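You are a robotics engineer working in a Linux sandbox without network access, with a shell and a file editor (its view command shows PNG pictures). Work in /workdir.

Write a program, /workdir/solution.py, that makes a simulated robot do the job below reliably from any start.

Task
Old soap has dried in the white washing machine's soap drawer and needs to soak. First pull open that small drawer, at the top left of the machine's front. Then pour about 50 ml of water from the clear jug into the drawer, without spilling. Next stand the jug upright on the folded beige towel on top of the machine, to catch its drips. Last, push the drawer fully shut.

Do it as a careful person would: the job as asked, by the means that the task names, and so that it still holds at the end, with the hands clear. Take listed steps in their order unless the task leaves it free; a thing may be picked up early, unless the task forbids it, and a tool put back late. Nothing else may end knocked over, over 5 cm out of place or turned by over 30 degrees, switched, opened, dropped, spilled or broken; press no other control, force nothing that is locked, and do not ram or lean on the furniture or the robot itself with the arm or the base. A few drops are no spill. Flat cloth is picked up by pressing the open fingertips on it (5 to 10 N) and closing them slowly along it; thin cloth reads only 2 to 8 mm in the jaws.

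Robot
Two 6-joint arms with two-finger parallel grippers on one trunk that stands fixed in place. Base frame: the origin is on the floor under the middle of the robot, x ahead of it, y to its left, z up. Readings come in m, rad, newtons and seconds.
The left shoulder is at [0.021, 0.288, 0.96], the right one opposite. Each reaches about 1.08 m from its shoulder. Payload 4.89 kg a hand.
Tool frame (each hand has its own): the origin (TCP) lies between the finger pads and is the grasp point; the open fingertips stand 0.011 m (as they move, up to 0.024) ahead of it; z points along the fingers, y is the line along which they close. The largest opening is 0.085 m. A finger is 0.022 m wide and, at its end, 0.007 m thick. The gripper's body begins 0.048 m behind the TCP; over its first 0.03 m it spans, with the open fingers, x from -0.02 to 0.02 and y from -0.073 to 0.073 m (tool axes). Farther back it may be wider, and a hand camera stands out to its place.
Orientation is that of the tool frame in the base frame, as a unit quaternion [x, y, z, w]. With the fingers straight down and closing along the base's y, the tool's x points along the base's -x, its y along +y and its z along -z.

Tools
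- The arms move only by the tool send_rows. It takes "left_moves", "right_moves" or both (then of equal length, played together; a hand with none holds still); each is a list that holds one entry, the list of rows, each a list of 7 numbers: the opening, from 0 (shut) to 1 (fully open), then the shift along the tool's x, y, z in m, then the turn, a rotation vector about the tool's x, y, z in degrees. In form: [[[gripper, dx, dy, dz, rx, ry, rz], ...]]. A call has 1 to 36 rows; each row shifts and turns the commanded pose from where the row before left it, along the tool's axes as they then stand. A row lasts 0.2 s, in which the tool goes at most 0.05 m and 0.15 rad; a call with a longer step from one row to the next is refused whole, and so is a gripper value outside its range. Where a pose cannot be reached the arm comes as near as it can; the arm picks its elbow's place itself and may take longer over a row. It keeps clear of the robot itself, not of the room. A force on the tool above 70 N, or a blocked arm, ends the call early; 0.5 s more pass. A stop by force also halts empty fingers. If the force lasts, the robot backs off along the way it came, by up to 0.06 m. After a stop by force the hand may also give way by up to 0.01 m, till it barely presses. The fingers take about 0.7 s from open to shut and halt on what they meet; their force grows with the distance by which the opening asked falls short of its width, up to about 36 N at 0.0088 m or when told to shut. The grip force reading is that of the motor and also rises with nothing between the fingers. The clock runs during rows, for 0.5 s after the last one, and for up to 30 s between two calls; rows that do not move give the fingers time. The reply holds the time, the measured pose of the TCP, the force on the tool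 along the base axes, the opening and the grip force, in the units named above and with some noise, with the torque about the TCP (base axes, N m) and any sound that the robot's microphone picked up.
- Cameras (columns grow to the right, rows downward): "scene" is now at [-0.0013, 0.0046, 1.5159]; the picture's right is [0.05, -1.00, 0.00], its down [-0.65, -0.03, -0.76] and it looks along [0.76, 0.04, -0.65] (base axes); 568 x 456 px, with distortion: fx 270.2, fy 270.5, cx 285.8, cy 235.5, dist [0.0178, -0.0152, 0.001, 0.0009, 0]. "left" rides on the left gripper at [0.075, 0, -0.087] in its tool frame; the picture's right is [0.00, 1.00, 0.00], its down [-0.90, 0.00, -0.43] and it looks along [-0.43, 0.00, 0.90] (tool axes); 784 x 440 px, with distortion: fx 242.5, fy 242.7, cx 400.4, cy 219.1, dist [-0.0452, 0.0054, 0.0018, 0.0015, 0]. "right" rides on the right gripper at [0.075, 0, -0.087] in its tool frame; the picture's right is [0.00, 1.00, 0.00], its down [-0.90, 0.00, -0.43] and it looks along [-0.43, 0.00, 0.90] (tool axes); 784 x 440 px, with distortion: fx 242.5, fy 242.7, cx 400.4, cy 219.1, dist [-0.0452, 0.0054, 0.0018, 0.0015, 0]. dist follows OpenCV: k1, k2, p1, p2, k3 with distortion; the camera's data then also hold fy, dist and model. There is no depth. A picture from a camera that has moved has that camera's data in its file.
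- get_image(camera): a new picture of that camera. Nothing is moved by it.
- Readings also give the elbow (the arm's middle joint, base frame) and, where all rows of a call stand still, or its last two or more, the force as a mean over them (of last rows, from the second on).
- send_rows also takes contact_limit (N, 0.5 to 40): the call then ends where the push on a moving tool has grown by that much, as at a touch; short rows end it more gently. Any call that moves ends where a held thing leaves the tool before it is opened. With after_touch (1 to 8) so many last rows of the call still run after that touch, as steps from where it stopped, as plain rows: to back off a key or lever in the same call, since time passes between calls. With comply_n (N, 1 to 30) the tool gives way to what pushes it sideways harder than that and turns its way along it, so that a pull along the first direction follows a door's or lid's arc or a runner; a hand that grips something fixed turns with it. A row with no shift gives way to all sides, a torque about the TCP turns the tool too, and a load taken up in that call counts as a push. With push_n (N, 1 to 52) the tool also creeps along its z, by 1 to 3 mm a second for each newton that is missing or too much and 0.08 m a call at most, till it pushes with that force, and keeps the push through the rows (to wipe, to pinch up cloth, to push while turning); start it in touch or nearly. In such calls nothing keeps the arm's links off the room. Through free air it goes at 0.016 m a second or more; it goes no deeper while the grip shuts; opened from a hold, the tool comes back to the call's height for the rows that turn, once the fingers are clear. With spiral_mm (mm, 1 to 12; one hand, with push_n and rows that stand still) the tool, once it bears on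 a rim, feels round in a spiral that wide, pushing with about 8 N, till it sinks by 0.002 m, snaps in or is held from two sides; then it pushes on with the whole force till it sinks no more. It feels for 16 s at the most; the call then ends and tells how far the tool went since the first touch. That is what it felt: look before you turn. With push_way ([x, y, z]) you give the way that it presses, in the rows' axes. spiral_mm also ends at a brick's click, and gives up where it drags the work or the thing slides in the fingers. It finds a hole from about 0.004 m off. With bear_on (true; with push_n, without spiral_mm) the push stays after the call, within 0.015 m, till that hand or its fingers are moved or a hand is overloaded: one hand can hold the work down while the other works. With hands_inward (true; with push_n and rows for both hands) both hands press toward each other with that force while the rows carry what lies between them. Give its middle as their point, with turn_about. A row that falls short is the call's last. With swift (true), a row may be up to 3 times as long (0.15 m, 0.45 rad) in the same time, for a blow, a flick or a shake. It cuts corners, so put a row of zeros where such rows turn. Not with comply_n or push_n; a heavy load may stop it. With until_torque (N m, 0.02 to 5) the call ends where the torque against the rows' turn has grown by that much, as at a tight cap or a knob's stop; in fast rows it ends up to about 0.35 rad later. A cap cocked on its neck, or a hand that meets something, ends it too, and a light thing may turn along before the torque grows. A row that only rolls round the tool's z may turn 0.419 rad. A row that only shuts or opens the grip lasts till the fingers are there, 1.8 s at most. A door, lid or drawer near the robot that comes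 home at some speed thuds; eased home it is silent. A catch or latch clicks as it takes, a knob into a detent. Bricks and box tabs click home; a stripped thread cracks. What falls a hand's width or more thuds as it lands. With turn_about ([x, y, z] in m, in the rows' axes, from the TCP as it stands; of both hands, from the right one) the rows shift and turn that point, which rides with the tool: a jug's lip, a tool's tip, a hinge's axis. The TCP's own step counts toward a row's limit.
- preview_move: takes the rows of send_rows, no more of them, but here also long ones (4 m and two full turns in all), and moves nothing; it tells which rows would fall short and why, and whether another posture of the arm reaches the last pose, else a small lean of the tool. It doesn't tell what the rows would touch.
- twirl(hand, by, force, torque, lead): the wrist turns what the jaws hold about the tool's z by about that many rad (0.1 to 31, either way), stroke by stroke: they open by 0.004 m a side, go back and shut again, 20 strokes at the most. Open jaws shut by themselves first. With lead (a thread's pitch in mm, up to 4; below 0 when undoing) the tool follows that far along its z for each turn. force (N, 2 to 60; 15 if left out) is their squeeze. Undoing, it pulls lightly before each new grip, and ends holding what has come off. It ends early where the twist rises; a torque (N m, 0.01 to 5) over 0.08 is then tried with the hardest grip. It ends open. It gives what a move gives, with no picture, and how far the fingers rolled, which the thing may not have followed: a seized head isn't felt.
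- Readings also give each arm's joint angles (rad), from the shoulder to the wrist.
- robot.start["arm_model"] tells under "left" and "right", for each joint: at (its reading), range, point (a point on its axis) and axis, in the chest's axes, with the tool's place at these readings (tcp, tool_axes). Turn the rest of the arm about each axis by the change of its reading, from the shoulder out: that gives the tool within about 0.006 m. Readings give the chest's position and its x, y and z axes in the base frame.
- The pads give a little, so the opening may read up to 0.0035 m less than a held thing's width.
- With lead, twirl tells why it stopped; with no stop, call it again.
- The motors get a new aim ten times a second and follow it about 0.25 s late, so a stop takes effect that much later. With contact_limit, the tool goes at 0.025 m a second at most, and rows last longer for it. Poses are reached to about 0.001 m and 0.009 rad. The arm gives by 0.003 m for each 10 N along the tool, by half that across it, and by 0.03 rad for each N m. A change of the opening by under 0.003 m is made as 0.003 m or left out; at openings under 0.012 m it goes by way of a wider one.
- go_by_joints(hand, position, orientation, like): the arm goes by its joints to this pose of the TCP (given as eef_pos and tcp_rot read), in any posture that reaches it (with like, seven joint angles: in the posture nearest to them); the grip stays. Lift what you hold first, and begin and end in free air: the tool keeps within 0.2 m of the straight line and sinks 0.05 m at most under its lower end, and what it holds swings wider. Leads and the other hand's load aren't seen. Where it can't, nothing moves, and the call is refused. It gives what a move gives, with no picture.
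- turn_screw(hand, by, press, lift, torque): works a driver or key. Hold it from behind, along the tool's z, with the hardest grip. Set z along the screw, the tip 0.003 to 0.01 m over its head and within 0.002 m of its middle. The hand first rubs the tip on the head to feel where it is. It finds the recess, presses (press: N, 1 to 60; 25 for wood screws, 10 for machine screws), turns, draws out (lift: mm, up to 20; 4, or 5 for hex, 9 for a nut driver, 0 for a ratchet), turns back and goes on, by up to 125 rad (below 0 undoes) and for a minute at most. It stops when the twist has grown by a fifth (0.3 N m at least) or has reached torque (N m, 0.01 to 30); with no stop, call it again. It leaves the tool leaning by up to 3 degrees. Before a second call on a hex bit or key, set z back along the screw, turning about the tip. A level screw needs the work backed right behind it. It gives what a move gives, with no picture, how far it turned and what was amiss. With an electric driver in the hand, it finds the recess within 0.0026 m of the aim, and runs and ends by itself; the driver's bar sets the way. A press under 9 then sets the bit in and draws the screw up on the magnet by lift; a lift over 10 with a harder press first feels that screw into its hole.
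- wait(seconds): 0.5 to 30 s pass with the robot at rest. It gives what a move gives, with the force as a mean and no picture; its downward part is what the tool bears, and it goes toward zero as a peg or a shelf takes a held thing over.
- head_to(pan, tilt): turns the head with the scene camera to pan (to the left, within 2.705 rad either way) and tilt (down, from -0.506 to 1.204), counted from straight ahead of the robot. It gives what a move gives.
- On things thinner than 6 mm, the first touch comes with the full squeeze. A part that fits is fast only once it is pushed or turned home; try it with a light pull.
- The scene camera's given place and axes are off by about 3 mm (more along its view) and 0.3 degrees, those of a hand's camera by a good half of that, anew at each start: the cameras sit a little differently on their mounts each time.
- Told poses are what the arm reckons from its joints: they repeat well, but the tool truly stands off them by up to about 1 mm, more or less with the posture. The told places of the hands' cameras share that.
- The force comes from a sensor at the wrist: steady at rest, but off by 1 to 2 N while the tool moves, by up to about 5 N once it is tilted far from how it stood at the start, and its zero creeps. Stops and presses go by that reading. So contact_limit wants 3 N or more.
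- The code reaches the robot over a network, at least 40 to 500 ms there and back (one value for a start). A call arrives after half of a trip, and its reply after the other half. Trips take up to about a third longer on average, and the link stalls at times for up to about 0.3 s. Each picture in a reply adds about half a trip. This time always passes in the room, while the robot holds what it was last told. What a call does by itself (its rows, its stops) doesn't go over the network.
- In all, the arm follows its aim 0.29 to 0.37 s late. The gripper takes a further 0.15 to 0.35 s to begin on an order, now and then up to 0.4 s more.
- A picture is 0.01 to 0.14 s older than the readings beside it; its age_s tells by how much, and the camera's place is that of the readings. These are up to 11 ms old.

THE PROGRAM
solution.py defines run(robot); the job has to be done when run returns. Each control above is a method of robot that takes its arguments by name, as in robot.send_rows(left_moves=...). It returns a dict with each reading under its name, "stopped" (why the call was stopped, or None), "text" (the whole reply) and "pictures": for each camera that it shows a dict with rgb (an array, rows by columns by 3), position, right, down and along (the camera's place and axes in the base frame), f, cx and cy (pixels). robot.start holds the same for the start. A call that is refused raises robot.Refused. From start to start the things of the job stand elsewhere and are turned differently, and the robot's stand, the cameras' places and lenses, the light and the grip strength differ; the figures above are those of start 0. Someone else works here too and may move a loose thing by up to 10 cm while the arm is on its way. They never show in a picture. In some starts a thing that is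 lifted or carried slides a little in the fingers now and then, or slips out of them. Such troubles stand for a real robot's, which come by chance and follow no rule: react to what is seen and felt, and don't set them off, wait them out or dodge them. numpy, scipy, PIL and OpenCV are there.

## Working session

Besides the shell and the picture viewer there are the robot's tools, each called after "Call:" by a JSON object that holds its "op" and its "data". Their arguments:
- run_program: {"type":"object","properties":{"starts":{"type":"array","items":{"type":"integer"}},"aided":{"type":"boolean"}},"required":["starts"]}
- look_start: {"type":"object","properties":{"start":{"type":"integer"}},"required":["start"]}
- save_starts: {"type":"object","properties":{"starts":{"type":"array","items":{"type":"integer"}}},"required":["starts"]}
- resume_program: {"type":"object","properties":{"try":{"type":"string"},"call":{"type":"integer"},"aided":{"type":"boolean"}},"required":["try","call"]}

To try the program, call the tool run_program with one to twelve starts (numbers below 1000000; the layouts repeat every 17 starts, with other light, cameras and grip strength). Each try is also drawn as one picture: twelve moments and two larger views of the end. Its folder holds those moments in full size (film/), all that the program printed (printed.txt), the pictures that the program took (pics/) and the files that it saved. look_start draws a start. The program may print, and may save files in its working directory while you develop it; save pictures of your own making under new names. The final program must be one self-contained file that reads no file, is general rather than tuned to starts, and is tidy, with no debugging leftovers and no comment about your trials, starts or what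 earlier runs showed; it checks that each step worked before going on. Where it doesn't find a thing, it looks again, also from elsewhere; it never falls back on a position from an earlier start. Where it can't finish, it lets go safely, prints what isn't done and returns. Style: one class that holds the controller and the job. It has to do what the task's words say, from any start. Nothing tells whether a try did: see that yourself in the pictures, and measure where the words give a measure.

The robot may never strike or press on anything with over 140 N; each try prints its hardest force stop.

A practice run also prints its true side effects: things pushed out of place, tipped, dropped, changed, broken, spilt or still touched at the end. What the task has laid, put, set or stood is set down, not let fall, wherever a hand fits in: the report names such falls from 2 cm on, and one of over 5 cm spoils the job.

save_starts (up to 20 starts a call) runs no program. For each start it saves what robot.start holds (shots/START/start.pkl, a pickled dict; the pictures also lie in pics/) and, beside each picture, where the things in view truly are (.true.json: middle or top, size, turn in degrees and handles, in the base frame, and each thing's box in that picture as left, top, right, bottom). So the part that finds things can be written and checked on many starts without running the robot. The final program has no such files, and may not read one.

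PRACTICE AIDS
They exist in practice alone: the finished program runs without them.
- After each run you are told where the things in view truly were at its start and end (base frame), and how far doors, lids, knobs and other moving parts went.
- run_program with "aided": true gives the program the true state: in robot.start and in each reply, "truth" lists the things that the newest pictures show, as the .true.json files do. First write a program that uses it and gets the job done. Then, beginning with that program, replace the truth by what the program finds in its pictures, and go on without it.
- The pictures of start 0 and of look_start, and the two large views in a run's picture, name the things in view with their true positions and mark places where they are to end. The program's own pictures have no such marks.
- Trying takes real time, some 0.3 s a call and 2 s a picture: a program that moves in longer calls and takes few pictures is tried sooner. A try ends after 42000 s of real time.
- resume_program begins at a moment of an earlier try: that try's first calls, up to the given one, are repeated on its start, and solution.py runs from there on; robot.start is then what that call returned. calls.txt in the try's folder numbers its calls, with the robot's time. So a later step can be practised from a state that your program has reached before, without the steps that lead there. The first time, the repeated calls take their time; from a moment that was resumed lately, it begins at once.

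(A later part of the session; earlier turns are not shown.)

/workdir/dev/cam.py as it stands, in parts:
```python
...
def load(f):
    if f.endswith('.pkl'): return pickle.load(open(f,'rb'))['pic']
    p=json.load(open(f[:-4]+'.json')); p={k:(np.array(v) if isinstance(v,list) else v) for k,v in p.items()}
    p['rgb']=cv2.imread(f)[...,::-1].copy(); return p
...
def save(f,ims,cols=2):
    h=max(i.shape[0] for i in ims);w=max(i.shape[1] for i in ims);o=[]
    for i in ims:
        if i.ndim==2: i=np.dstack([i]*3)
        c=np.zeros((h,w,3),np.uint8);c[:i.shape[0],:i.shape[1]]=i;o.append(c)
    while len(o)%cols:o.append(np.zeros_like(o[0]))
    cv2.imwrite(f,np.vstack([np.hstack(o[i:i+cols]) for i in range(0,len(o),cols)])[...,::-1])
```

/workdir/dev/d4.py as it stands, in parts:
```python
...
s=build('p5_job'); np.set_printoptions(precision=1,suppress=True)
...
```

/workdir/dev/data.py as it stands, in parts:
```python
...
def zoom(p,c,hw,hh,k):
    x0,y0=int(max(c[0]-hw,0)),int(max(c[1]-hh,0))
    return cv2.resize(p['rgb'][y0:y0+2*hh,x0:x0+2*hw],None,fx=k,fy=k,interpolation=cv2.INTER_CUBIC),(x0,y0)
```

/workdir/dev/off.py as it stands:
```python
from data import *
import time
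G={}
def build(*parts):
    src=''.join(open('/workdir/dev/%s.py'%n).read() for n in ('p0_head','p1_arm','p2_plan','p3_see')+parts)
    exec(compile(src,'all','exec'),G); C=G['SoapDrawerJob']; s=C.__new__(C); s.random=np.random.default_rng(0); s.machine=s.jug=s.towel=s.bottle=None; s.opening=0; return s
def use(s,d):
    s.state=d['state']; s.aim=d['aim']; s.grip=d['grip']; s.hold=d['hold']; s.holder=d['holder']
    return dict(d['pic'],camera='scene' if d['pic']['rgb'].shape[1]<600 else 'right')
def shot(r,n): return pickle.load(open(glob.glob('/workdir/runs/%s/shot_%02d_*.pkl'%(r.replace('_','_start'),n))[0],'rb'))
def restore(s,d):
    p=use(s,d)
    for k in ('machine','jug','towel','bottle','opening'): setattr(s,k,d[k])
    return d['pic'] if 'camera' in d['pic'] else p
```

View /tmp/z.png

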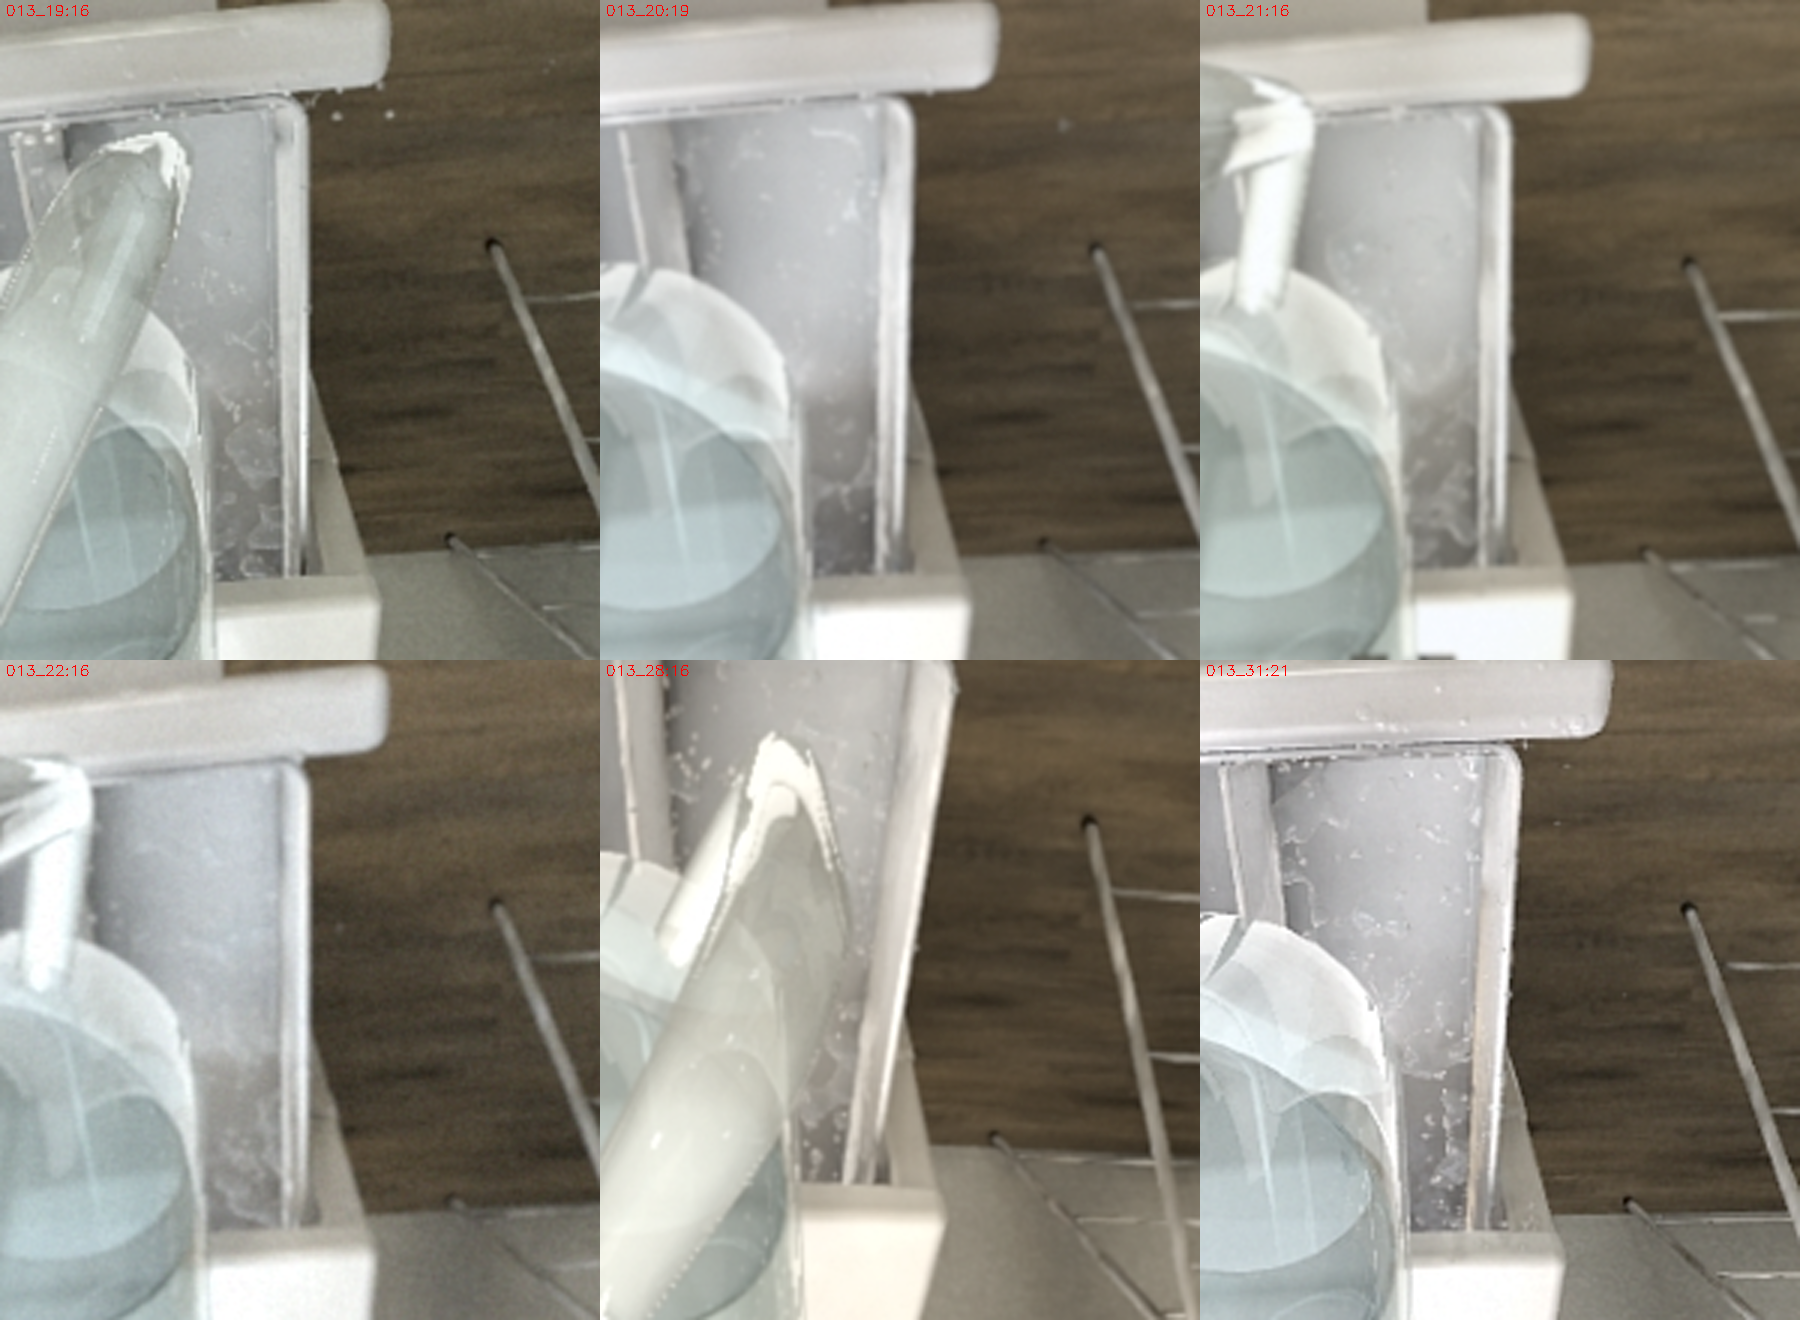

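```bash
cd /workdir && cat > dev/z2.py <<'E'
from data import *
ims=[]
for n in ['l60a','l62a','l64a','l66a','l68a','lup1']:
    d=pickle.load(open('/workdir/runs/007_start0/shot_%s.pkl'%n,'rb'))
    p=d['pic'] if 'pic' in d else d
    if 'rgb' not in p: print(p.keys())
    im,o=zoom(p,(400,200),150,110,3); cv2.putText(im,n,(5,15),0,0.5,(255,0,0),1); ims.append(im)
save('/tmp/z.png',ims,2)
E
cd dev; python3 z2.py; tail -30 ../runs/007_start0/solution.py; cut -c1-200 ../runs/007_start0/printed.txt | tail -30
```

```text
    d.move(h,G+UP*0.03,R,v=0.01); d.shot(h)
    lip0=C-n*0.0535+UP*0.16
    def hold(lip,yaw,tilt):
        Y=Rot.from_euler('z',yaw-az,degrees=True); m=Y.apply(n)
        Q=(Rot.from_rotvec(np.cross(m,UP)*np.radians(tilt))*Y).as_matrix()
        return lip+Q@(G-lip0),Q@R
    d.move(h,*hold(M(-0.055,0.05,1.04),90,0),v=0.015,w=0.07); d.shot(h,'up0')
    d.move('left',M(-0.17,0.28,1.0),frame(F@[0.6,-0.6,-0.55],[0,0,-1]))
    d.shot('left','lup0')
    def tilt(th,th0):
        for x in np.linspace(th0,th,int(abs(th-th0)/10)+2)[1:]:
            zl=max(0.855,0.86+0.165*np.cos(np.radians(x))-0.065) if x>50 else np.interp(x,[0,50],[1.04,0.901])
            d.move(h,*hold(M(-0.055,0.05,zl),90,x),v=0.015,w=0.05)
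    tilt(55,0); th0=55
    for th in (60,62,64,66,68):
        tilt(th,th0); th0=th
        d.shot('left','l%da'%th); print(d.T['water jug'])
        for i in range(3):
            r=robot.wait(seconds=2); print(r['right_mean force'],r['right_moment'],[l for l in r['text'].split('\n') if 'ound' in l])
        d.shot(h,'r%d'%th)
    tilt(0,th0); d.shot(h,'up1'); d.shot('left','lup1')
    T=np.array(d.T['folded hand towel']['centre']); T[2]=0.905
    d.move(h,*hold(M(-0.055,0.05,1.09),90,0),v=0.015,w=0.07)
    d.move(h,*hold(T-lf*0.0535+UP*0.185,90,0),v=0.015,w=0.07); d.shot(h)
    for i in range(8):
        d.move(h,d.cmd[h][0]-UP*0.005)
        if d.last['right_contact_force'][2]>2: break
    d.shot(h); print(d.T['water jug'])
    d.move(h,d.cmd[h][0],g=0.45,n=5)
    d.move(h,d.cmd[h][0]-d.cmd[h][1][:,2]*0.08,v=0.02); d.shot(h); print(d.T['water jug'],d.T['folded hand towel'])
{'name': 'water jug', 'centre': [0.554, 0.229, 0.888], 'size': [0.155, 0.107, 0.16], 'yaw': -165.0, 'tilt': 65, 'foot_top_z': [0.775, 1.001]}
[0.71, -1.61, -4.14] [-0.4, 0.07, 0.09] []
[0.73, -1.64, -4.01] [-0.38, 0.05, 0.07] []
[0.72, -1.65, -3.93] [-0.38, 0.06, 0.08] []
right t 103.3 at [0.5304 0.1814 0.9483] err 0.0022 0.004 F [0.9, -2.0, -3.5] M [-0.42, 0.07, 0.13] w 0.0052 34.5 q [0.52, 0.709, 0.0, 1.84, 3.585, 0.881, 1.093] None []
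{'name': 'water jug', 'centre': [0.553, 0.228, 0.886], 'size': [0.155, 0.107, 0.16], 'yaw': -166.0, 'tilt': 67, 'foot_top_z': [0.775, 0.998]}
[0.92, -1.8, -3.34] [-0.4, 0.07, 0.13] []
[0.93, -1.78, -3.21] [-0.39, 0.06, 0.11] []
[0.93, -1.8, -3.09] [-0.41, 0.07, 0.13] []
right t 113.3 at [0.5313 0.1969 0.9633] err 0.0010 0.004 F [-0.1, -1.2, -3.8] M [-0.27, -0.01, -0.03] w 0.0052 34.5 q [0.571, 0.616, 0.0, 1.789, 3.283, 1.004, 0.983] None []
right t 114.9 at [0.531  0.2099 0.9734] err 0.0016 0.005 F [0.1, -1.3, -3.4] M [-0.2, 0.04, 0.01] w 0.0052 34.4 q [0.625, 0.565, 0.0, 1.705, 3.019, 1.138, 0.908] None []
right t 116.6 at [0.531  0.2197 0.9861] err 0.0018 0.003 F [0.2, -0.8, -3.9] M [-0.08, 0.05, 0.02] w 0.0052 34.7 q [0.675, 0.541, 0.0, 1.592, 2.763, 1.278, 0.859] None []
right t 118.2 at [0.5315 0.2277 0.9976] err 0.0013 0.003 F [-1.2, -0.9, -3.7] M [0.05, -0.11, -0.07] w 0.0052 34.4 q [0.724, 0.55, 0.0, 1.457, 2.522, 1.412, 0.827] None []
right t 119.8 at [0.5311 0.2331 1.0071] err 0.0015 0.003 F [-0.6, 0.2, -4.4] M [0.02, -0.05, -0.06] w 0.0052 34.8 q [0.771, 0.585, 0.0, 1.304, 2.286, 1.545, 0.815] None []
right t 121.5 at [0.5316 0.2356 1.0166] err 0.0008 0.004 F [-0.6, 0.5, -4.5] M [0.09, -0.06, -0.09] w 0.0052 34.0 q [0.812, 0.641, 0.0, 1.134, 2.053, 1.674, 0.812] None []
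right t 123.1 at [0.5315 0.2347 1.0256] err 0.0009 0.002 F [-0.8, 1.0, -4.5] M [0.11, -0.06, -0.05] w 0.0052 34.0 q [0.846, 0.716, 0.0, 0.946, 1.808, 1.791, 0.824] None []
right t 125.2 at [0.5317 0.2351 1.076 ] err 0.0005 0.002 F [-0.4, 0.6, -5.3] M [0.13, -0.06, -0.04] w 0.0052 34.2 q [0.846, 0.712, 0.0, 0.824, 1.682, 1.791, 0.824] None []
right t 132.6 at [ 0.7449 -0.1973  1.0752] err 0.0015 0.002 F [-0.7, 1.0, -4.4] M [0.12, -0.03, -0.05] w 0.0052 34.2 q [0.154, 0.405, 0.0, 1.335, 1.993, 1.648, 0.138] None []
right t 133.8 at [ 0.745  -0.1982  1.07  ] err 0.0012 0.002 F [-0.9, 0.8, -4.8] M [0.12, -0.1, -0.04] w 0.0052 34.6 q [0.152, 0.407, 0.0, 1.347, 2.007, 1.648, 0.136] None []
right t 134.9 at [ 0.7451 -0.1978  1.0648] err 0.0015 0.002 F [-0.5, 0.8, -4.6] M [0.14, -0.04, -0.01] w 0.0052 34.8 q [0.152, 0.41, 0.0, 1.356, 2.018, 1.648, 0.136] None []
right t 135.9 at [ 0.7451 -0.198   1.0602] err 0.0011 0.002 F [-1.4, 1.0, -4.3] M [0.1, -0.16, -0.03] w 0.0052 34.2 q [0.152, 0.412, 0.0, 1.367, 2.03, 1.648, 0.138] None []
right t 136.9 at [ 0.7445 -0.1981  1.0551] err 0.0015 0.002 F [-0.8, 0.5, -5.0] M [0.18, -0.09, 0.0] w 0.0052 34.6 q [0.152, 0.414, 0.0, 1.377, 2.042, 1.648, 0.138] None []
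right t 137.9 at [ 0.7449 -0.1979  1.0509] err 0.0009 0.004 F [-0.5, 1.0, -1.9] M [0.09, 0.09, -0.04] w 0.0052 34.4 q [0.154, 0.417, 0.0, 1.381, 2.047, 1.648, 0.138] None []
right t 139.0 at [ 0.7448 -0.1976  1.0474] err 0.0018 0.004 F [-0.5, 0.7, -2.3] M [0.09, -0.11, -0.01] w 0.0052 35.2 q [0.154, 0.419, 0.0, 1.388, 2.058, 1.648, 0.136] None []
right t 140.0 at [ 0.7446 -0.1975  1.0426] err 0.0021 0.005 F [0.4, 0.8, 0.6] M [-0.02, 0.07, -0.06] w 0.0056 34.8 q [0.154, 0.422, 0.0, 1.396, 2.068, 1.651, 0.138] None []
right t 141.0 at [ 0.7445 -0.198   1.0374] err 0.0019 0.005 F [-0.2, 1.2, 0.8] M [0.08, 0.0, -0.03] w 0.006 35.2 q [0.152, 0.424, 0.0, 1.407, 2.08, 1.646, 0.134] None []
{'name': 'water jug', 'centre': [0.765, -0.236, 0.983], 'size': [0.155, 0.107, 0.16], 'yaw': -146.0, 'tilt': 1, 'foot_top_z': [0.901, 1.065]}
right t 144.1 at [ 0.7445 -0.1976  1.0365] err 0.0015 0.008 F [-1.2, 0.9, 0.3] M [-0.14, -0.16, -0.05] w 0.038 0.1 q [0.155, 0.424, 0.0, 1.408, 2.086, 1.653, 0.136] None []
right t 145.7 at [ 0.7238 -0.1944  1.1122] err 0.0019 0.008 F [-1.0, 0.5, 0.5] M [-0.07, -0.12, -0.03] w 0.038 0.1 q [0.164, 0.349, 0.0, 1.321, 1.92, 1.656, 0.145] None []
{'name': 'water jug', 'centre': [0.763, -0.237, 0.976], 'size': [0.155, 0.107, 0.16], 'yaw': -147.0, 'tilt': 0, 'foot_top_z': [0.896, 1.056]} {'name': 'folded hand towel', 'centre': [0.75, -0.25, 0.87
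```

View /tmp/z.png

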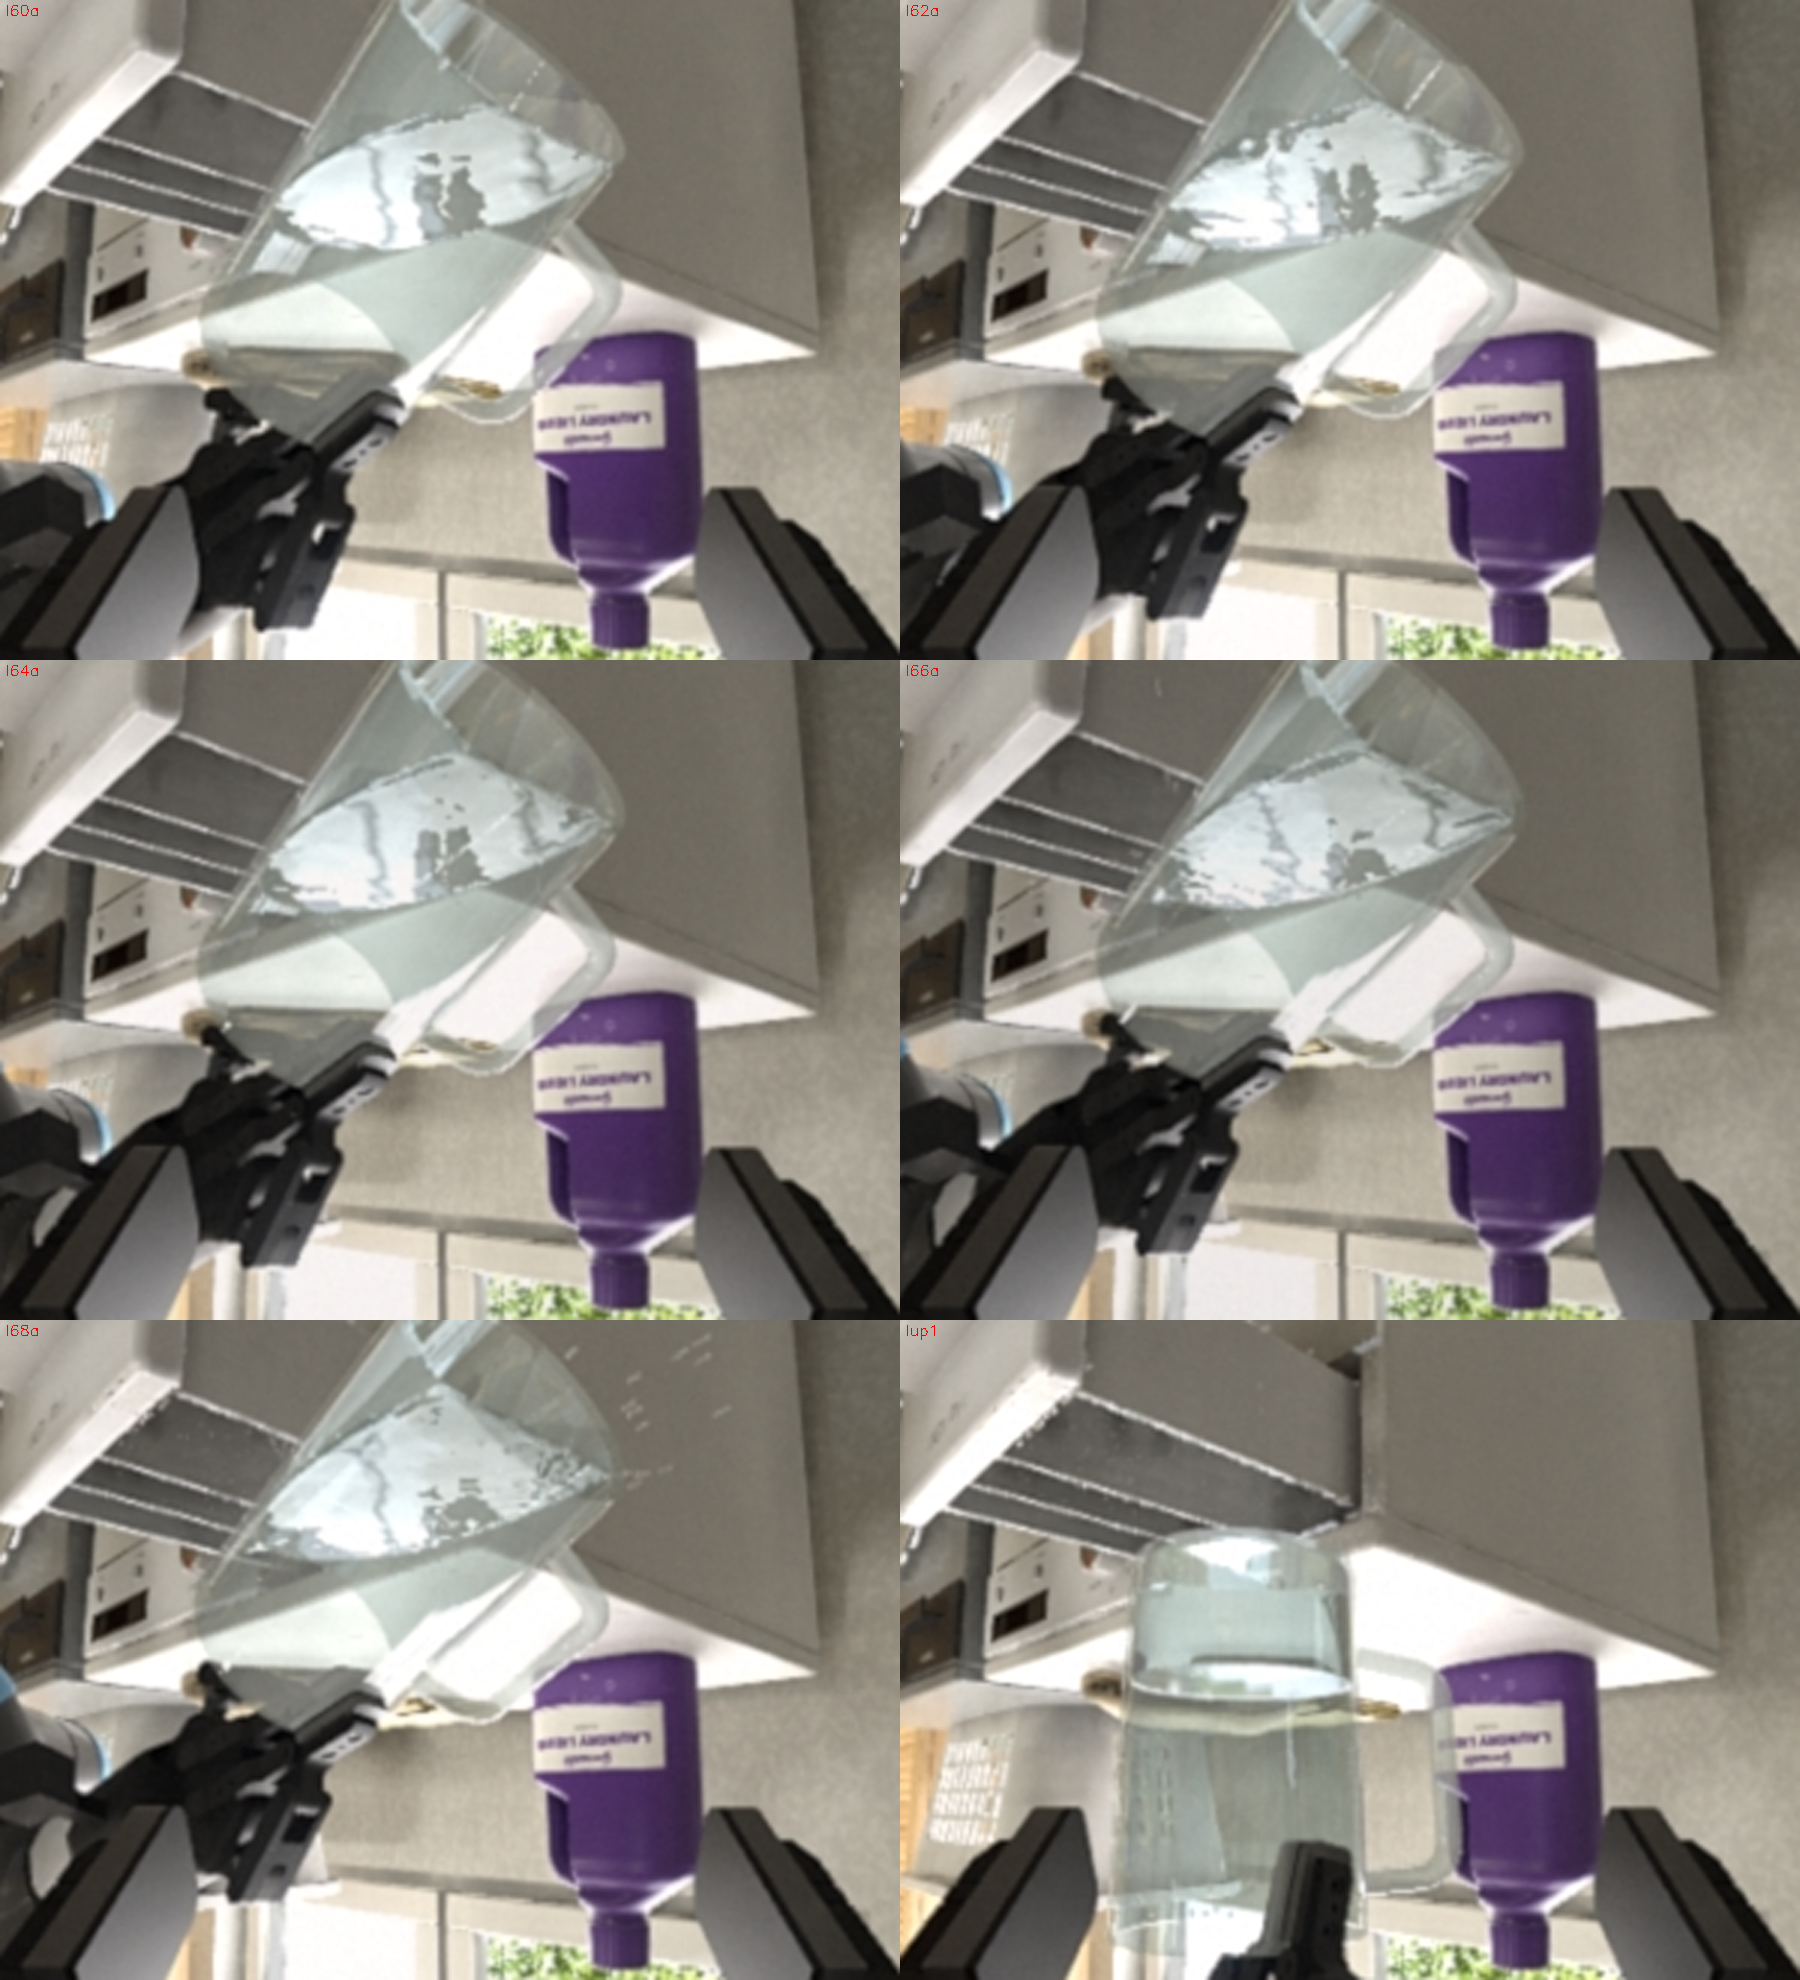

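```bash
cd /workdir && for r in 19 20 21 22 23 25 27 28 29 31; do echo "== $r: $(grep -E '^ HOLD|^> tip|^> take|^> set_down|^> hover|^> after' runs/013_start$r/printed.txt | sed -E 's/ HOLD.* z (0\.[0-9]+) tilt.*change \[([^]]*)\].*/\1/; s/^> ([a-z_]+).*/|\1/' | tr '\n' ' ')"; done; grep -h "stopped" runs/013_start*/printed.txt | sed -E 's/.*(stopped.*)/\1/; s/row [0-9]+/row/' | sort | uniq -c; cat dev/c2.py
```

```text
== 19: |take 0.1341 0.1327 0.1329 0.1327 0.1329 |tip 0.1326 0.1332 0.1332 0.1333 |hover_over_towel 0.1355 |set_down 
== 20: |take 0.1343 0.1333 0.1305 0.1334 0.1334 0.1353 0.1355 0.1355 |tip 0.1362 0.1349 0.1348 0.1348 |hover_over_towel 0.1343 |set_down 
== 21: |take 0.1362 0.1355 0.1355 0.1356 0.1355 |tip 0.1376 0.1379 0.1379 0.1380 |hover_over_towel 0.1393 |set_down 
== 22: |take 0.1394 0.1392 0.1392 0.1394 0.1392 |tip 0.1401 0.1396 0.1395 0.1396 |hover_over_towel 0.1383 |set_down 
== 23: |take 0.1379 0.1370 0.1373 0.1373 0.1373 0.1373 |tip 0.1383 0.1380 0.1380 0.1380 |hover_over_towel 0.1364 0.1362 |set_down 
== 25: |take 0.1352 0.1350 0.1351 0.1351 0.1350 |tip 0.1353 0.1360 0.1360 0.1361 0.1372 |tip 0.1364 0.1367 0.1368 0.1366 |hover_over_towel 0.1384 0.1378 |set_down 
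== 27: |take 0.1379 0.1370 0.1370 0.1370 0.1370 |tip 0.1372 0.1371 0.1370 0.1371 0.1369 |tip 0.1384 0.1372 0.1370 0.1371 |hover_over_towel 0.1351 |set_down 
== 28: |take 0.1371 0.1374 0.1374 0.1374 0.1374 |tip 0.1382 0.1364 0.1365 0.1365 |hover_over_towel 0.1363 |set_down 
== 29: |take 0.1396 0.1392 |set_down |take 0.1396 0.1404 0.1397 0.1396 0.1397 |tip 0.1402 0.1415 0.1415 0.1415 |tip 0.1401 0.1427 0.1427 0.1429 |hover_over_towel 0.1383 |set_down 
== 31: |take 0.1342 |after_slip |take 0.1342 0.1348 0.1348 0.1348 0.1348 |tip 0.1342 0.1349 0.1350 0.1349 |hover_over_towel 0.1396 |set_down 
      1 stopped in row (left hand): the force on the tool changed by as muc 
     68 stopped in row (right hand): the force on the tool changed by as mu 
     18 stopped in row (right hand): the force on the tool changed by as muc 
      2 stopped short (out of reach).
from off import *
s=build('p5_job'); np.set_printoptions(precision=0,suppress=True,linewidth=200)
for r in sorted(glob.glob('/workdir/runs/%s_*'%sys.argv[2]))[int(sys.argv[1])::2]:
    o=''; last=None; t0=time.time(); k=0
    for f in sorted(glob.glob(r+'/shot*')):
        tag=f.split('_')[-2]
        if tag not in('gauge','checkhold','tip') or (tag=='gauge' and last=='gauge'): last=tag; continue
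        last=tag; d=pickle.load(open(f,'rb')); p=restore(s,d); pose,sc,lv=s.fit_hold(p,tag!='tip'); j=d['truth']['water jug']; k+=1
        e=1e3*(apply(pose,[[0.024,0,0.08]])[0]-j['centre'])
        o+='\n   %s %s sc %.2f %s e %s tilt %.1f/%d'%(f.split('shot_')[1][:2],tag[0],sc,'lv %.1f'%(1e3*lv) if tag!='tip' else '       ',e,np.degrees(np.arccos(pose[2,2])),j['tilt'])
    print(r.split('start')[1],'%.1fs'%((time.time()-t0)/max(k,1)),o,flush=True)
```

```bash
cd /workdir && sed -n '/^> hover_over_towel/,$p' runs/013_start29/printed.txt | cut -c1-200 | head -80; sed -n '/^> shut_drawer/,$p' runs/013_start2[1258]/printed.txt | grep -A1 contact_limit | cut -c1-130 | head -5; for r in 19 20 21 22 23 25 27 28 31; do echo $r; sed -n '/^> shut_drawer/,$p' runs/013_start$r/printed.txt | grep -E "contact_limit|ound" | sed -E 's/stopped in row.*muc//' | cut -c1-160 | head -4; done
```

```text
> hover_over_towel
  r t190.2 w4823 n29 [ 0.1347 -0.2668  1.0646] F [-0.5, -0.7, -6.1] w 0.0056 {'contact_limit': 3.5}  
  weight 6.39 (6.83) grip 42.1
 shot 29 checkhold right
 HOLD score 0.53 level 0.0731 (510 ml) z 0.1383 tilt 1.4 change [-1.4  0.   0. ] foot [ 0.1344 -0.3153  0.9264] true tilt 1
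 shot 30 hoverovertowel scene
 TOWEL True (array([ 0.1327, -0.3222,  0.85  ]), array([-0.0101, -0.0002]))
< hover_over_towel True
> set_down
  weight 6.39 (6.83) grip 41.9
  r t196.4 w5257 n21 [ 0.1346 -0.2663  1.0421] F [-1.1, -0.4, -4.6] w 0.0056 {'contact_limit': 3} stopped in row 12 (right hand): the force on the tool changed by as mu 
  weight 5.01 (5.45) grip 41.6
  r t198.3 w5400 n1 [ 0.1342 -0.2665  1.0421] F [-0.3, 0.7, -0.5] w 0.0056   
  weight 0.34 (0.78) grip 42.0
  r t202.1 w5663 n5 [ 0.1343 -0.2662  1.0418] F [0.0, -0.5, 0.7] w 0.038   
  r t203.5 w5760 n4 [ 0.1173 -0.2654  1.1128] F [0.2, -0.3, 0.2] w 0.038   
> stands_on_towel
> find_jug
  r t205.6 w5903 n7 [ 0.1141 -0.3359  1.1483] F [0.5, 0.1, 0.3] w 0.0853   
 shot 31 lookat right
 JUG 0.72 [ 0.1337 -0.3164  0.8921] err [-0.0018 -0.0007 -0.0029]
  r t208.1 w6075 n8 [ 0.1066 -0.3129  1.148 ] F [-0.9, -0.7, 0.9] w 0.0853   
 shot 32 lookat right
 JUG 0.77 [ 0.1336 -0.3157  0.893 ] err [-0.002  -0.0001 -0.002 ]
  l t209.5 w6173 n1 [-0.3249  0.4591  1.2831] F [0.6, -0.9, -0.1] w 0.038   
  r t213.9 w6477 n19 [-0.4403 -0.6358  1.2771] F [0.7, 0.0, -0.1] w 0.0853   
 shot 33 standsontowel scene
 TOWEL True (array([ 0.132, -0.321,  0.85 ]), array([-0.011 ,  0.0009]))
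< stands_on_towel True
> shut_drawer
  r t219.6 w6833 n24 [-0.2114  0.0003  0.8668] F [0.0, -0.5, 0.7] w 0.0   
  r t221.2 w6933 n5 [-0.1846  0.0003  0.8074] F [-0.6, -0.4, 0.8] w 0.0   
  r t228.4 w7355 n33 [-0.0117  0.0005  0.8075] F [-2.1, -0.4, 0.8] w 0.0   
  r t231.7 w7576 n24 [0.0027 0.0006 0.8083] F [-1.9, -0.5, 0.9] w 0.0 {'contact_limit': 10} stopped in row 13 (right hand): the force on the tool changed by as mu 
  r t232.7 w7638 n2 [-0.0048 -0.0005  0.8063] F [-0.7, -0.5, 1.1] w 0.0   
  r t235.5 w7802 n21 [ 0.0026 -0.0001  0.806 ] F [-2.0, -0.5, 1.0] w 0.0 {'contact_limit': 20} stopped in row 11 (right hand): the force on the tool changed by as mu 
  r t236.6 w7854 n2 [-0.0046  0.0002  0.8053] F [-0.4, -0.3, 1.2] w 0.0   
  r t240.0 w8009 n21 [0.0027 0.0001 0.8059] F [-4.2, -0.4, 0.9] w 0.0 {'contact_limit': 30} stopped in row 14 (right hand): the force on the tool changed by as mu 
  r t241.3 w8062 n2 [-0.0044 -0.0002  0.806 ] F [-0.1, -0.5, 0.5] w 0.0   
  r t245.2 w8237 n21 [ 0.0026 -0.0004  0.8057] F [-5.6, -2.1, 1.1] w 0.0 {'contact_limit': 40} stopped in row 16 (right hand): the force on the tool changed by as mu 
  r t246.3 w8282 n2 [-0.0039 -0.      0.8061] F [-0.7, -0.3, 0.5] w 0.0   
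  r t247.5 w8338 n3 [-0.0595  0.0003  0.8647] F [-0.5, -0.4, 0.8] w 0.0   
  r t249.1 w8405 n5 [-0.1161 -0.0299  1.0257] F [-0.2, 0.1, 0.6] w 0.0853   
 shot 34 viewdrawer right
 OPENING 0.000 -0.0
  r t250.9 w8482 n5 [-0.0301  0.0003  0.8662] F [-1.0, -0.4, 1.4] w 0.0   
  r t252.6 w8550 n5 [-0.0029  0.0002  0.8058] F [-0.9, -0.6, 0.4] w 0.0   
  r t253.6 w8592 n2 [-0.0089  0.0002  0.8059] F [-0.3, -0.4, 0.3] w 0.0   
  r t256.6 w8694 n24 [0.0024 0.0004 0.8061] F [-0.9, -0.7, 0.9] w 0.0 {'contact_limit': 10} stopped in row 12 (right hand): the force on the tool changed by as mu 
  r t257.6 w8733 n2 [-0.0044  0.      0.8065] F [-0.5, -0.3, 1.1] w 0.0   
  r t260.6 w8836 n21 [ 0.0027 -0.0002  0.8065] F [-1.2, -0.8, 0.8] w 0.0 {'contact_limit': 20} stopped in row 12 (right hand): the force on the tool changed by as mu 
  r t261.6 w8868 n2 [-0.0041 -0.      0.8055] F [-0.4, -0.4, 1.2] w 0.0   
  r t265.0 w8963 n21 [ 0.0027 -0.0003  0.8055] F [-3.4, -0.6, 1.2] w 0.0 {'contact_limit': 30} stopped in row 14 (right hand): the force on the tool changed by as mu 
  r t266.0 w8990 n2 [-0.0036  0.0008  0.8056] F [-0.8, -0.4, 0.8] w 0.0   
  r t269.8 w9087 n21 [0.0028 0.0009 0.8067] F [-4.4, -1.6, 2.6] w 0.0 {'contact_limit': 40} stopped in row 16 (right hand): the force on the tool changed by as mu 
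  r t270.8 w9112 n2 [-0.0035 -0.0005  0.8055] F [-0.6, -0.5, 0.4] w 0.0   
  r t272.1 w9142 n3 [-0.0601 -0.001   0.8636] F [-0.3, -0.8, 0.7] w 0.0   
  r t273.7 w9176 n5 [-0.117  -0.0317  1.0238] F [-0.4, -0.6, 0.0] w 0.0853   
 shot 35 viewdrawer right
 OPENING 0.000 0.0
  r t275.5 w9219 n5 [-0.0298 -0.0009  0.8656] F [-0.7, -0.2, 1.1] w 0.0   
  r t277.1 w9254 n5 [-0.0027 -0.0009  0.8047] F [-1.2, -0.7, 1.0] w 0.0   
  r t278.1 w9277 n2 [-0.0088 -0.0007  0.8046] F [-0.4, -0.3, 0.8] w 0.0   
  r t281.0 w9340 n24 [ 0.0023 -0.0008  0.8054] F [-1.5, -0.3, 0.7] w 0.0 {'contact_limit': 10} stopped in row 11 (right hand): the force on the tool changed by as mu 
  r t282.0 w9364 n2 [-0.0042  0.0006  0.8057] F [-0.6, -0.6, 0.6] w 0.0   
  r t285.0 w9427 n21 [ 0.0025 -0.0001  0.8056] F [-2.1, -1.0, 0.8] w 0.0 {'contact_limit': 20} stopped in row 12 (right hand): the force on the tool changed by as mu 
  r t286.0 w9448 n2 [-0.0039  0.0004  0.8064] F [-0.9, -0.4, 0.7] w 0.0   
  r t289.2 w9514 n21 [0.0027 0.0003 0.8062] F [-4.0, -1.2, 1.6] w 0.0 {'contact_limit': 30} stopped in row 13 (right hand): the force on the tool changed by as mu 
  r t290.5 w9539 n2 [-0.0038 -0.0001  0.8062] F [-0.2, -0.2, 0.0] w 0.0   
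  r t294.3 w9610 n21 [0.0029 0.0003 0.806 ] F [-5.8, -1.2, 1.7] w 0.0 {'contact_limit': 40} stopped in row 16 (right hand): the force on the tool changed by as mu 
  r t295.3 w9630 n2 [-0.0035  0.0002  0.806 ] F [-0.6, -0.8, 1.2] w 0.0   
  r t296.6 w9655 n3 [-0.0599 -0.0001  0.8641] F [-0.3, -0.2, 0.5] w 0.0   
  r t298.2 w9689 n5 [-0.1177 -0.0312  1.0242] F [-0.2, -0.6, 0.3] w 0.0853   
 shot 36 viewdrawer right
 OPENING 0.000 -0.0
Not done: shutting the drawer; the drawer does not go home.
> let_go
> put_aside
  l t299.2 w9711 n1 [-0.3248  0.459   1.2831] F [-0.3, -0.5, -0.5] w 0.038   
  r t304.2 w9826 n22 [-0.4489 -0.6351  1.2679] F [0.4, -0.1, 0.0] w 0.0853   
  r t172.4 w6337 n24 [ 0.0012 -0.0008  0.8079] F [-0.4, -0.4, 0.8] w 0.0 {'contact_limit': 10} stopped in row 13 (right hand): the
  r t173.6 w6421 n2 [-0.0048  0.0007  0.8058] F [0.1, -0.2, 0.7] w 0.0   
  r t176.8 w6645 n21 [0.0025 0.0008 0.8058] F [-1.5, -0.5, 0.4] w 0.0 {'contact_limit': 20} stopped in row 12 (right hand): the fo
  r t178.0 w6722 n2 [-0.004  -0.0006  0.8057] F [0.5, 0.4, 0.6] w 0.0   
  r t181.6 w6940 n21 [ 0.003  -0.0002  0.806 ] F [-3.0, 0.4, 0.8] w 0.0 {'contact_limit': 30} stopped in row 14 (right hand): the 
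19
  r t171.6 w5941 n24 [-0.0004 -0.      0.806 ] F [-3.9, 0.2, -0.5] w 0.0 {'contact_limit': 10} stopped in row 12 (right hand): the force on the tool changed by 
  r t175.5 w6218 n21 [ 0.0029 -0.0002  0.8068] F [-1.8, 0.0, -0.5] w 0.0 {'contact_limit': 20} stopped in row 12 (right hand): the force on the tool changed by 
  r t180.3 w6564 n21 [0.003  0.0006 0.8057] F [-5.3, -0.1, 0.7] w 0.0 {'contact_limit': 30} stopped in row 15 (right hand): the force on the tool changed by as 
20
  r t224.5 w7083 n24 [0.0016 0.0002 0.8052] F [-0.4, 0.5, -0.1] w 0.0 {'contact_limit': 10} stopped in row 12 (right hand): the force on the tool changed by as 
  r t229.7 w7360 n21 [ 0.0027 -0.0001  0.8065] F [-1.1, 0.9, -0.3] w 0.0 {'contact_limit': 20} stopped in row 13 (right hand): the force on the tool changed by 
  r t235.1 w7684 n21 [0.0028 0.0007 0.8061] F [-4.1, -1.0, 0.1] w 0.0 {'contact_limit': 30} stopped in row 15 (right hand): the force on the tool changed by as 
  r t241.1 w7971 n21 [ 0.0027 -0.0008  0.8059] F [-3.3, 0.2, 0.5] w 0.0 {'contact_limit': 40} stopped in row 17 (right hand): the force on the tool changed by a
21
  r t172.4 w6337 n24 [ 0.0012 -0.0008  0.8079] F [-0.4, -0.4, 0.8] w 0.0 {'contact_limit': 10} stopped in row 13 (right hand): the force on the tool changed by 
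  r t176.8 w6645 n21 [0.0025 0.0008 0.8058] F [-1.5, -0.5, 0.4] w 0.0 {'contact_limit': 20} stopped in row 12 (right hand): the force on the tool changed by as 
  r t181.6 w6940 n21 [ 0.003  -0.0002  0.806 ] F [-3.0, 0.4, 0.8] w 0.0 {'contact_limit': 30} stopped in row 14 (right hand): the force on the tool changed by a
22
  r t219.2 w7635 n24 [0.     0.0004 0.8067] F [-2.3, 1.3, -0.6] w 0.0 {'contact_limit': 10} stopped in row 11 (right hand): the force on the tool changed by as 
  r t224.2 w7898 n21 [0.0029 0.0002 0.806 ] F [0.3, 1.9, -0.9] w 0.0 {'contact_limit': 20} stopped in row 13 (right hand): the force on the tool changed by as m
  r t229.7 w8125 n21 [ 0.0033 -0.0005  0.8063] F [-3.1, 1.2, -0.3] w 0.0 {'contact_limit': 30} stopped in row 15 (right hand): the force on the tool changed by 
23
  r t184.7 w6016 n24 [ 0.0032 -0.0006  0.8051] F [-2.1, 0.5, -1.1] w 0.0 {'contact_limit': 10} stopped in row 14 (right hand): the force on the tool changed by 
25
  r t186.6 w7753 n24 [0.0029 0.0001 0.8079] F [-1.9, -0.5, 0.9] w 0.0 {'contact_limit': 10} stopped in row 14 (right hand): the force on the tool changed by as 
  r t190.8 w7967 n21 [0.003  0.0003 0.8056] F [-3.3, -0.4, 1.1] w 0.0 {'contact_limit': 20} stopped in row 13 (right hand): the force on the tool changed by as 
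27
  r t219.4 w8278 n24 [ 0.0011 -0.0003  0.8066] F [-1.8, -1.6, -0.4] w 0.0 {'contact_limit': 10} stopped in row 13 (right hand): the force on the tool changed by
  r t224.2 w8492 n21 [0.0031 0.0006 0.8063] F [-2.9, -2.1, 0.0] w 0.0 {'contact_limit': 20} stopped in row 13 (right hand): the force on the tool changed by as 
28
  r t165.9 w5719 n24 [0.0027 0.0005 0.8068] F [-0.1, -0.7, -0.7] w 0.0 {'contact_limit': 10} stopped in row 12 (right hand): the force on the tool changed by as
  r t170.0 w5996 n21 [0.0025 0.0003 0.8058] F [0.1, -0.3, -0.2] w 0.0 {'contact_limit': 20} stopped in row 12 (right hand): the force on the tool changed by as 
  r t174.6 w6299 n21 [ 0.0026 -0.0001  0.8062] F [-3.8, -1.2, 0.1] w 0.0 {'contact_limit': 30} stopped in row 14 (right hand): the force on the tool changed by 
  r t179.6 w6653 n21 [0.0025 0.0001 0.8059] F [-2.6, -0.7, 0.1] w 0.0 {'contact_limit': 40} stopped in row 17 (right hand): the force on the tool changed by as 
31
  r t213.9 w6497 n24 [-0.0008  0.001   0.8075] F [-1.9, -1.4, -0.3] w 0.0 {'contact_limit': 10} stopped in row 12 (right hand): the force on the tool changed by
  r t218.3 w6782 n21 [ 0.0026 -0.0001  0.8061] F [0.6, -0.7, -0.8] w 0.0 {'contact_limit': 20} stopped in row 12 (right hand): the force on the tool changed by 
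  r t223.5 w7088 n21 [ 0.0027 -0.0002  0.8059] F [-2.5, -2.5, -0.2] w 0.0 {'contact_limit': 30} stopped in row 15 (right hand): the force on the tool changed by
  r t229.1 w7397 n21 [0.0024 0.0002 0.8055] F [-1.9, -2.2, 0.6] w 0.0 {'contact_limit': 40} stopped in row 17 (right hand): the force on the tool changed by as 
```

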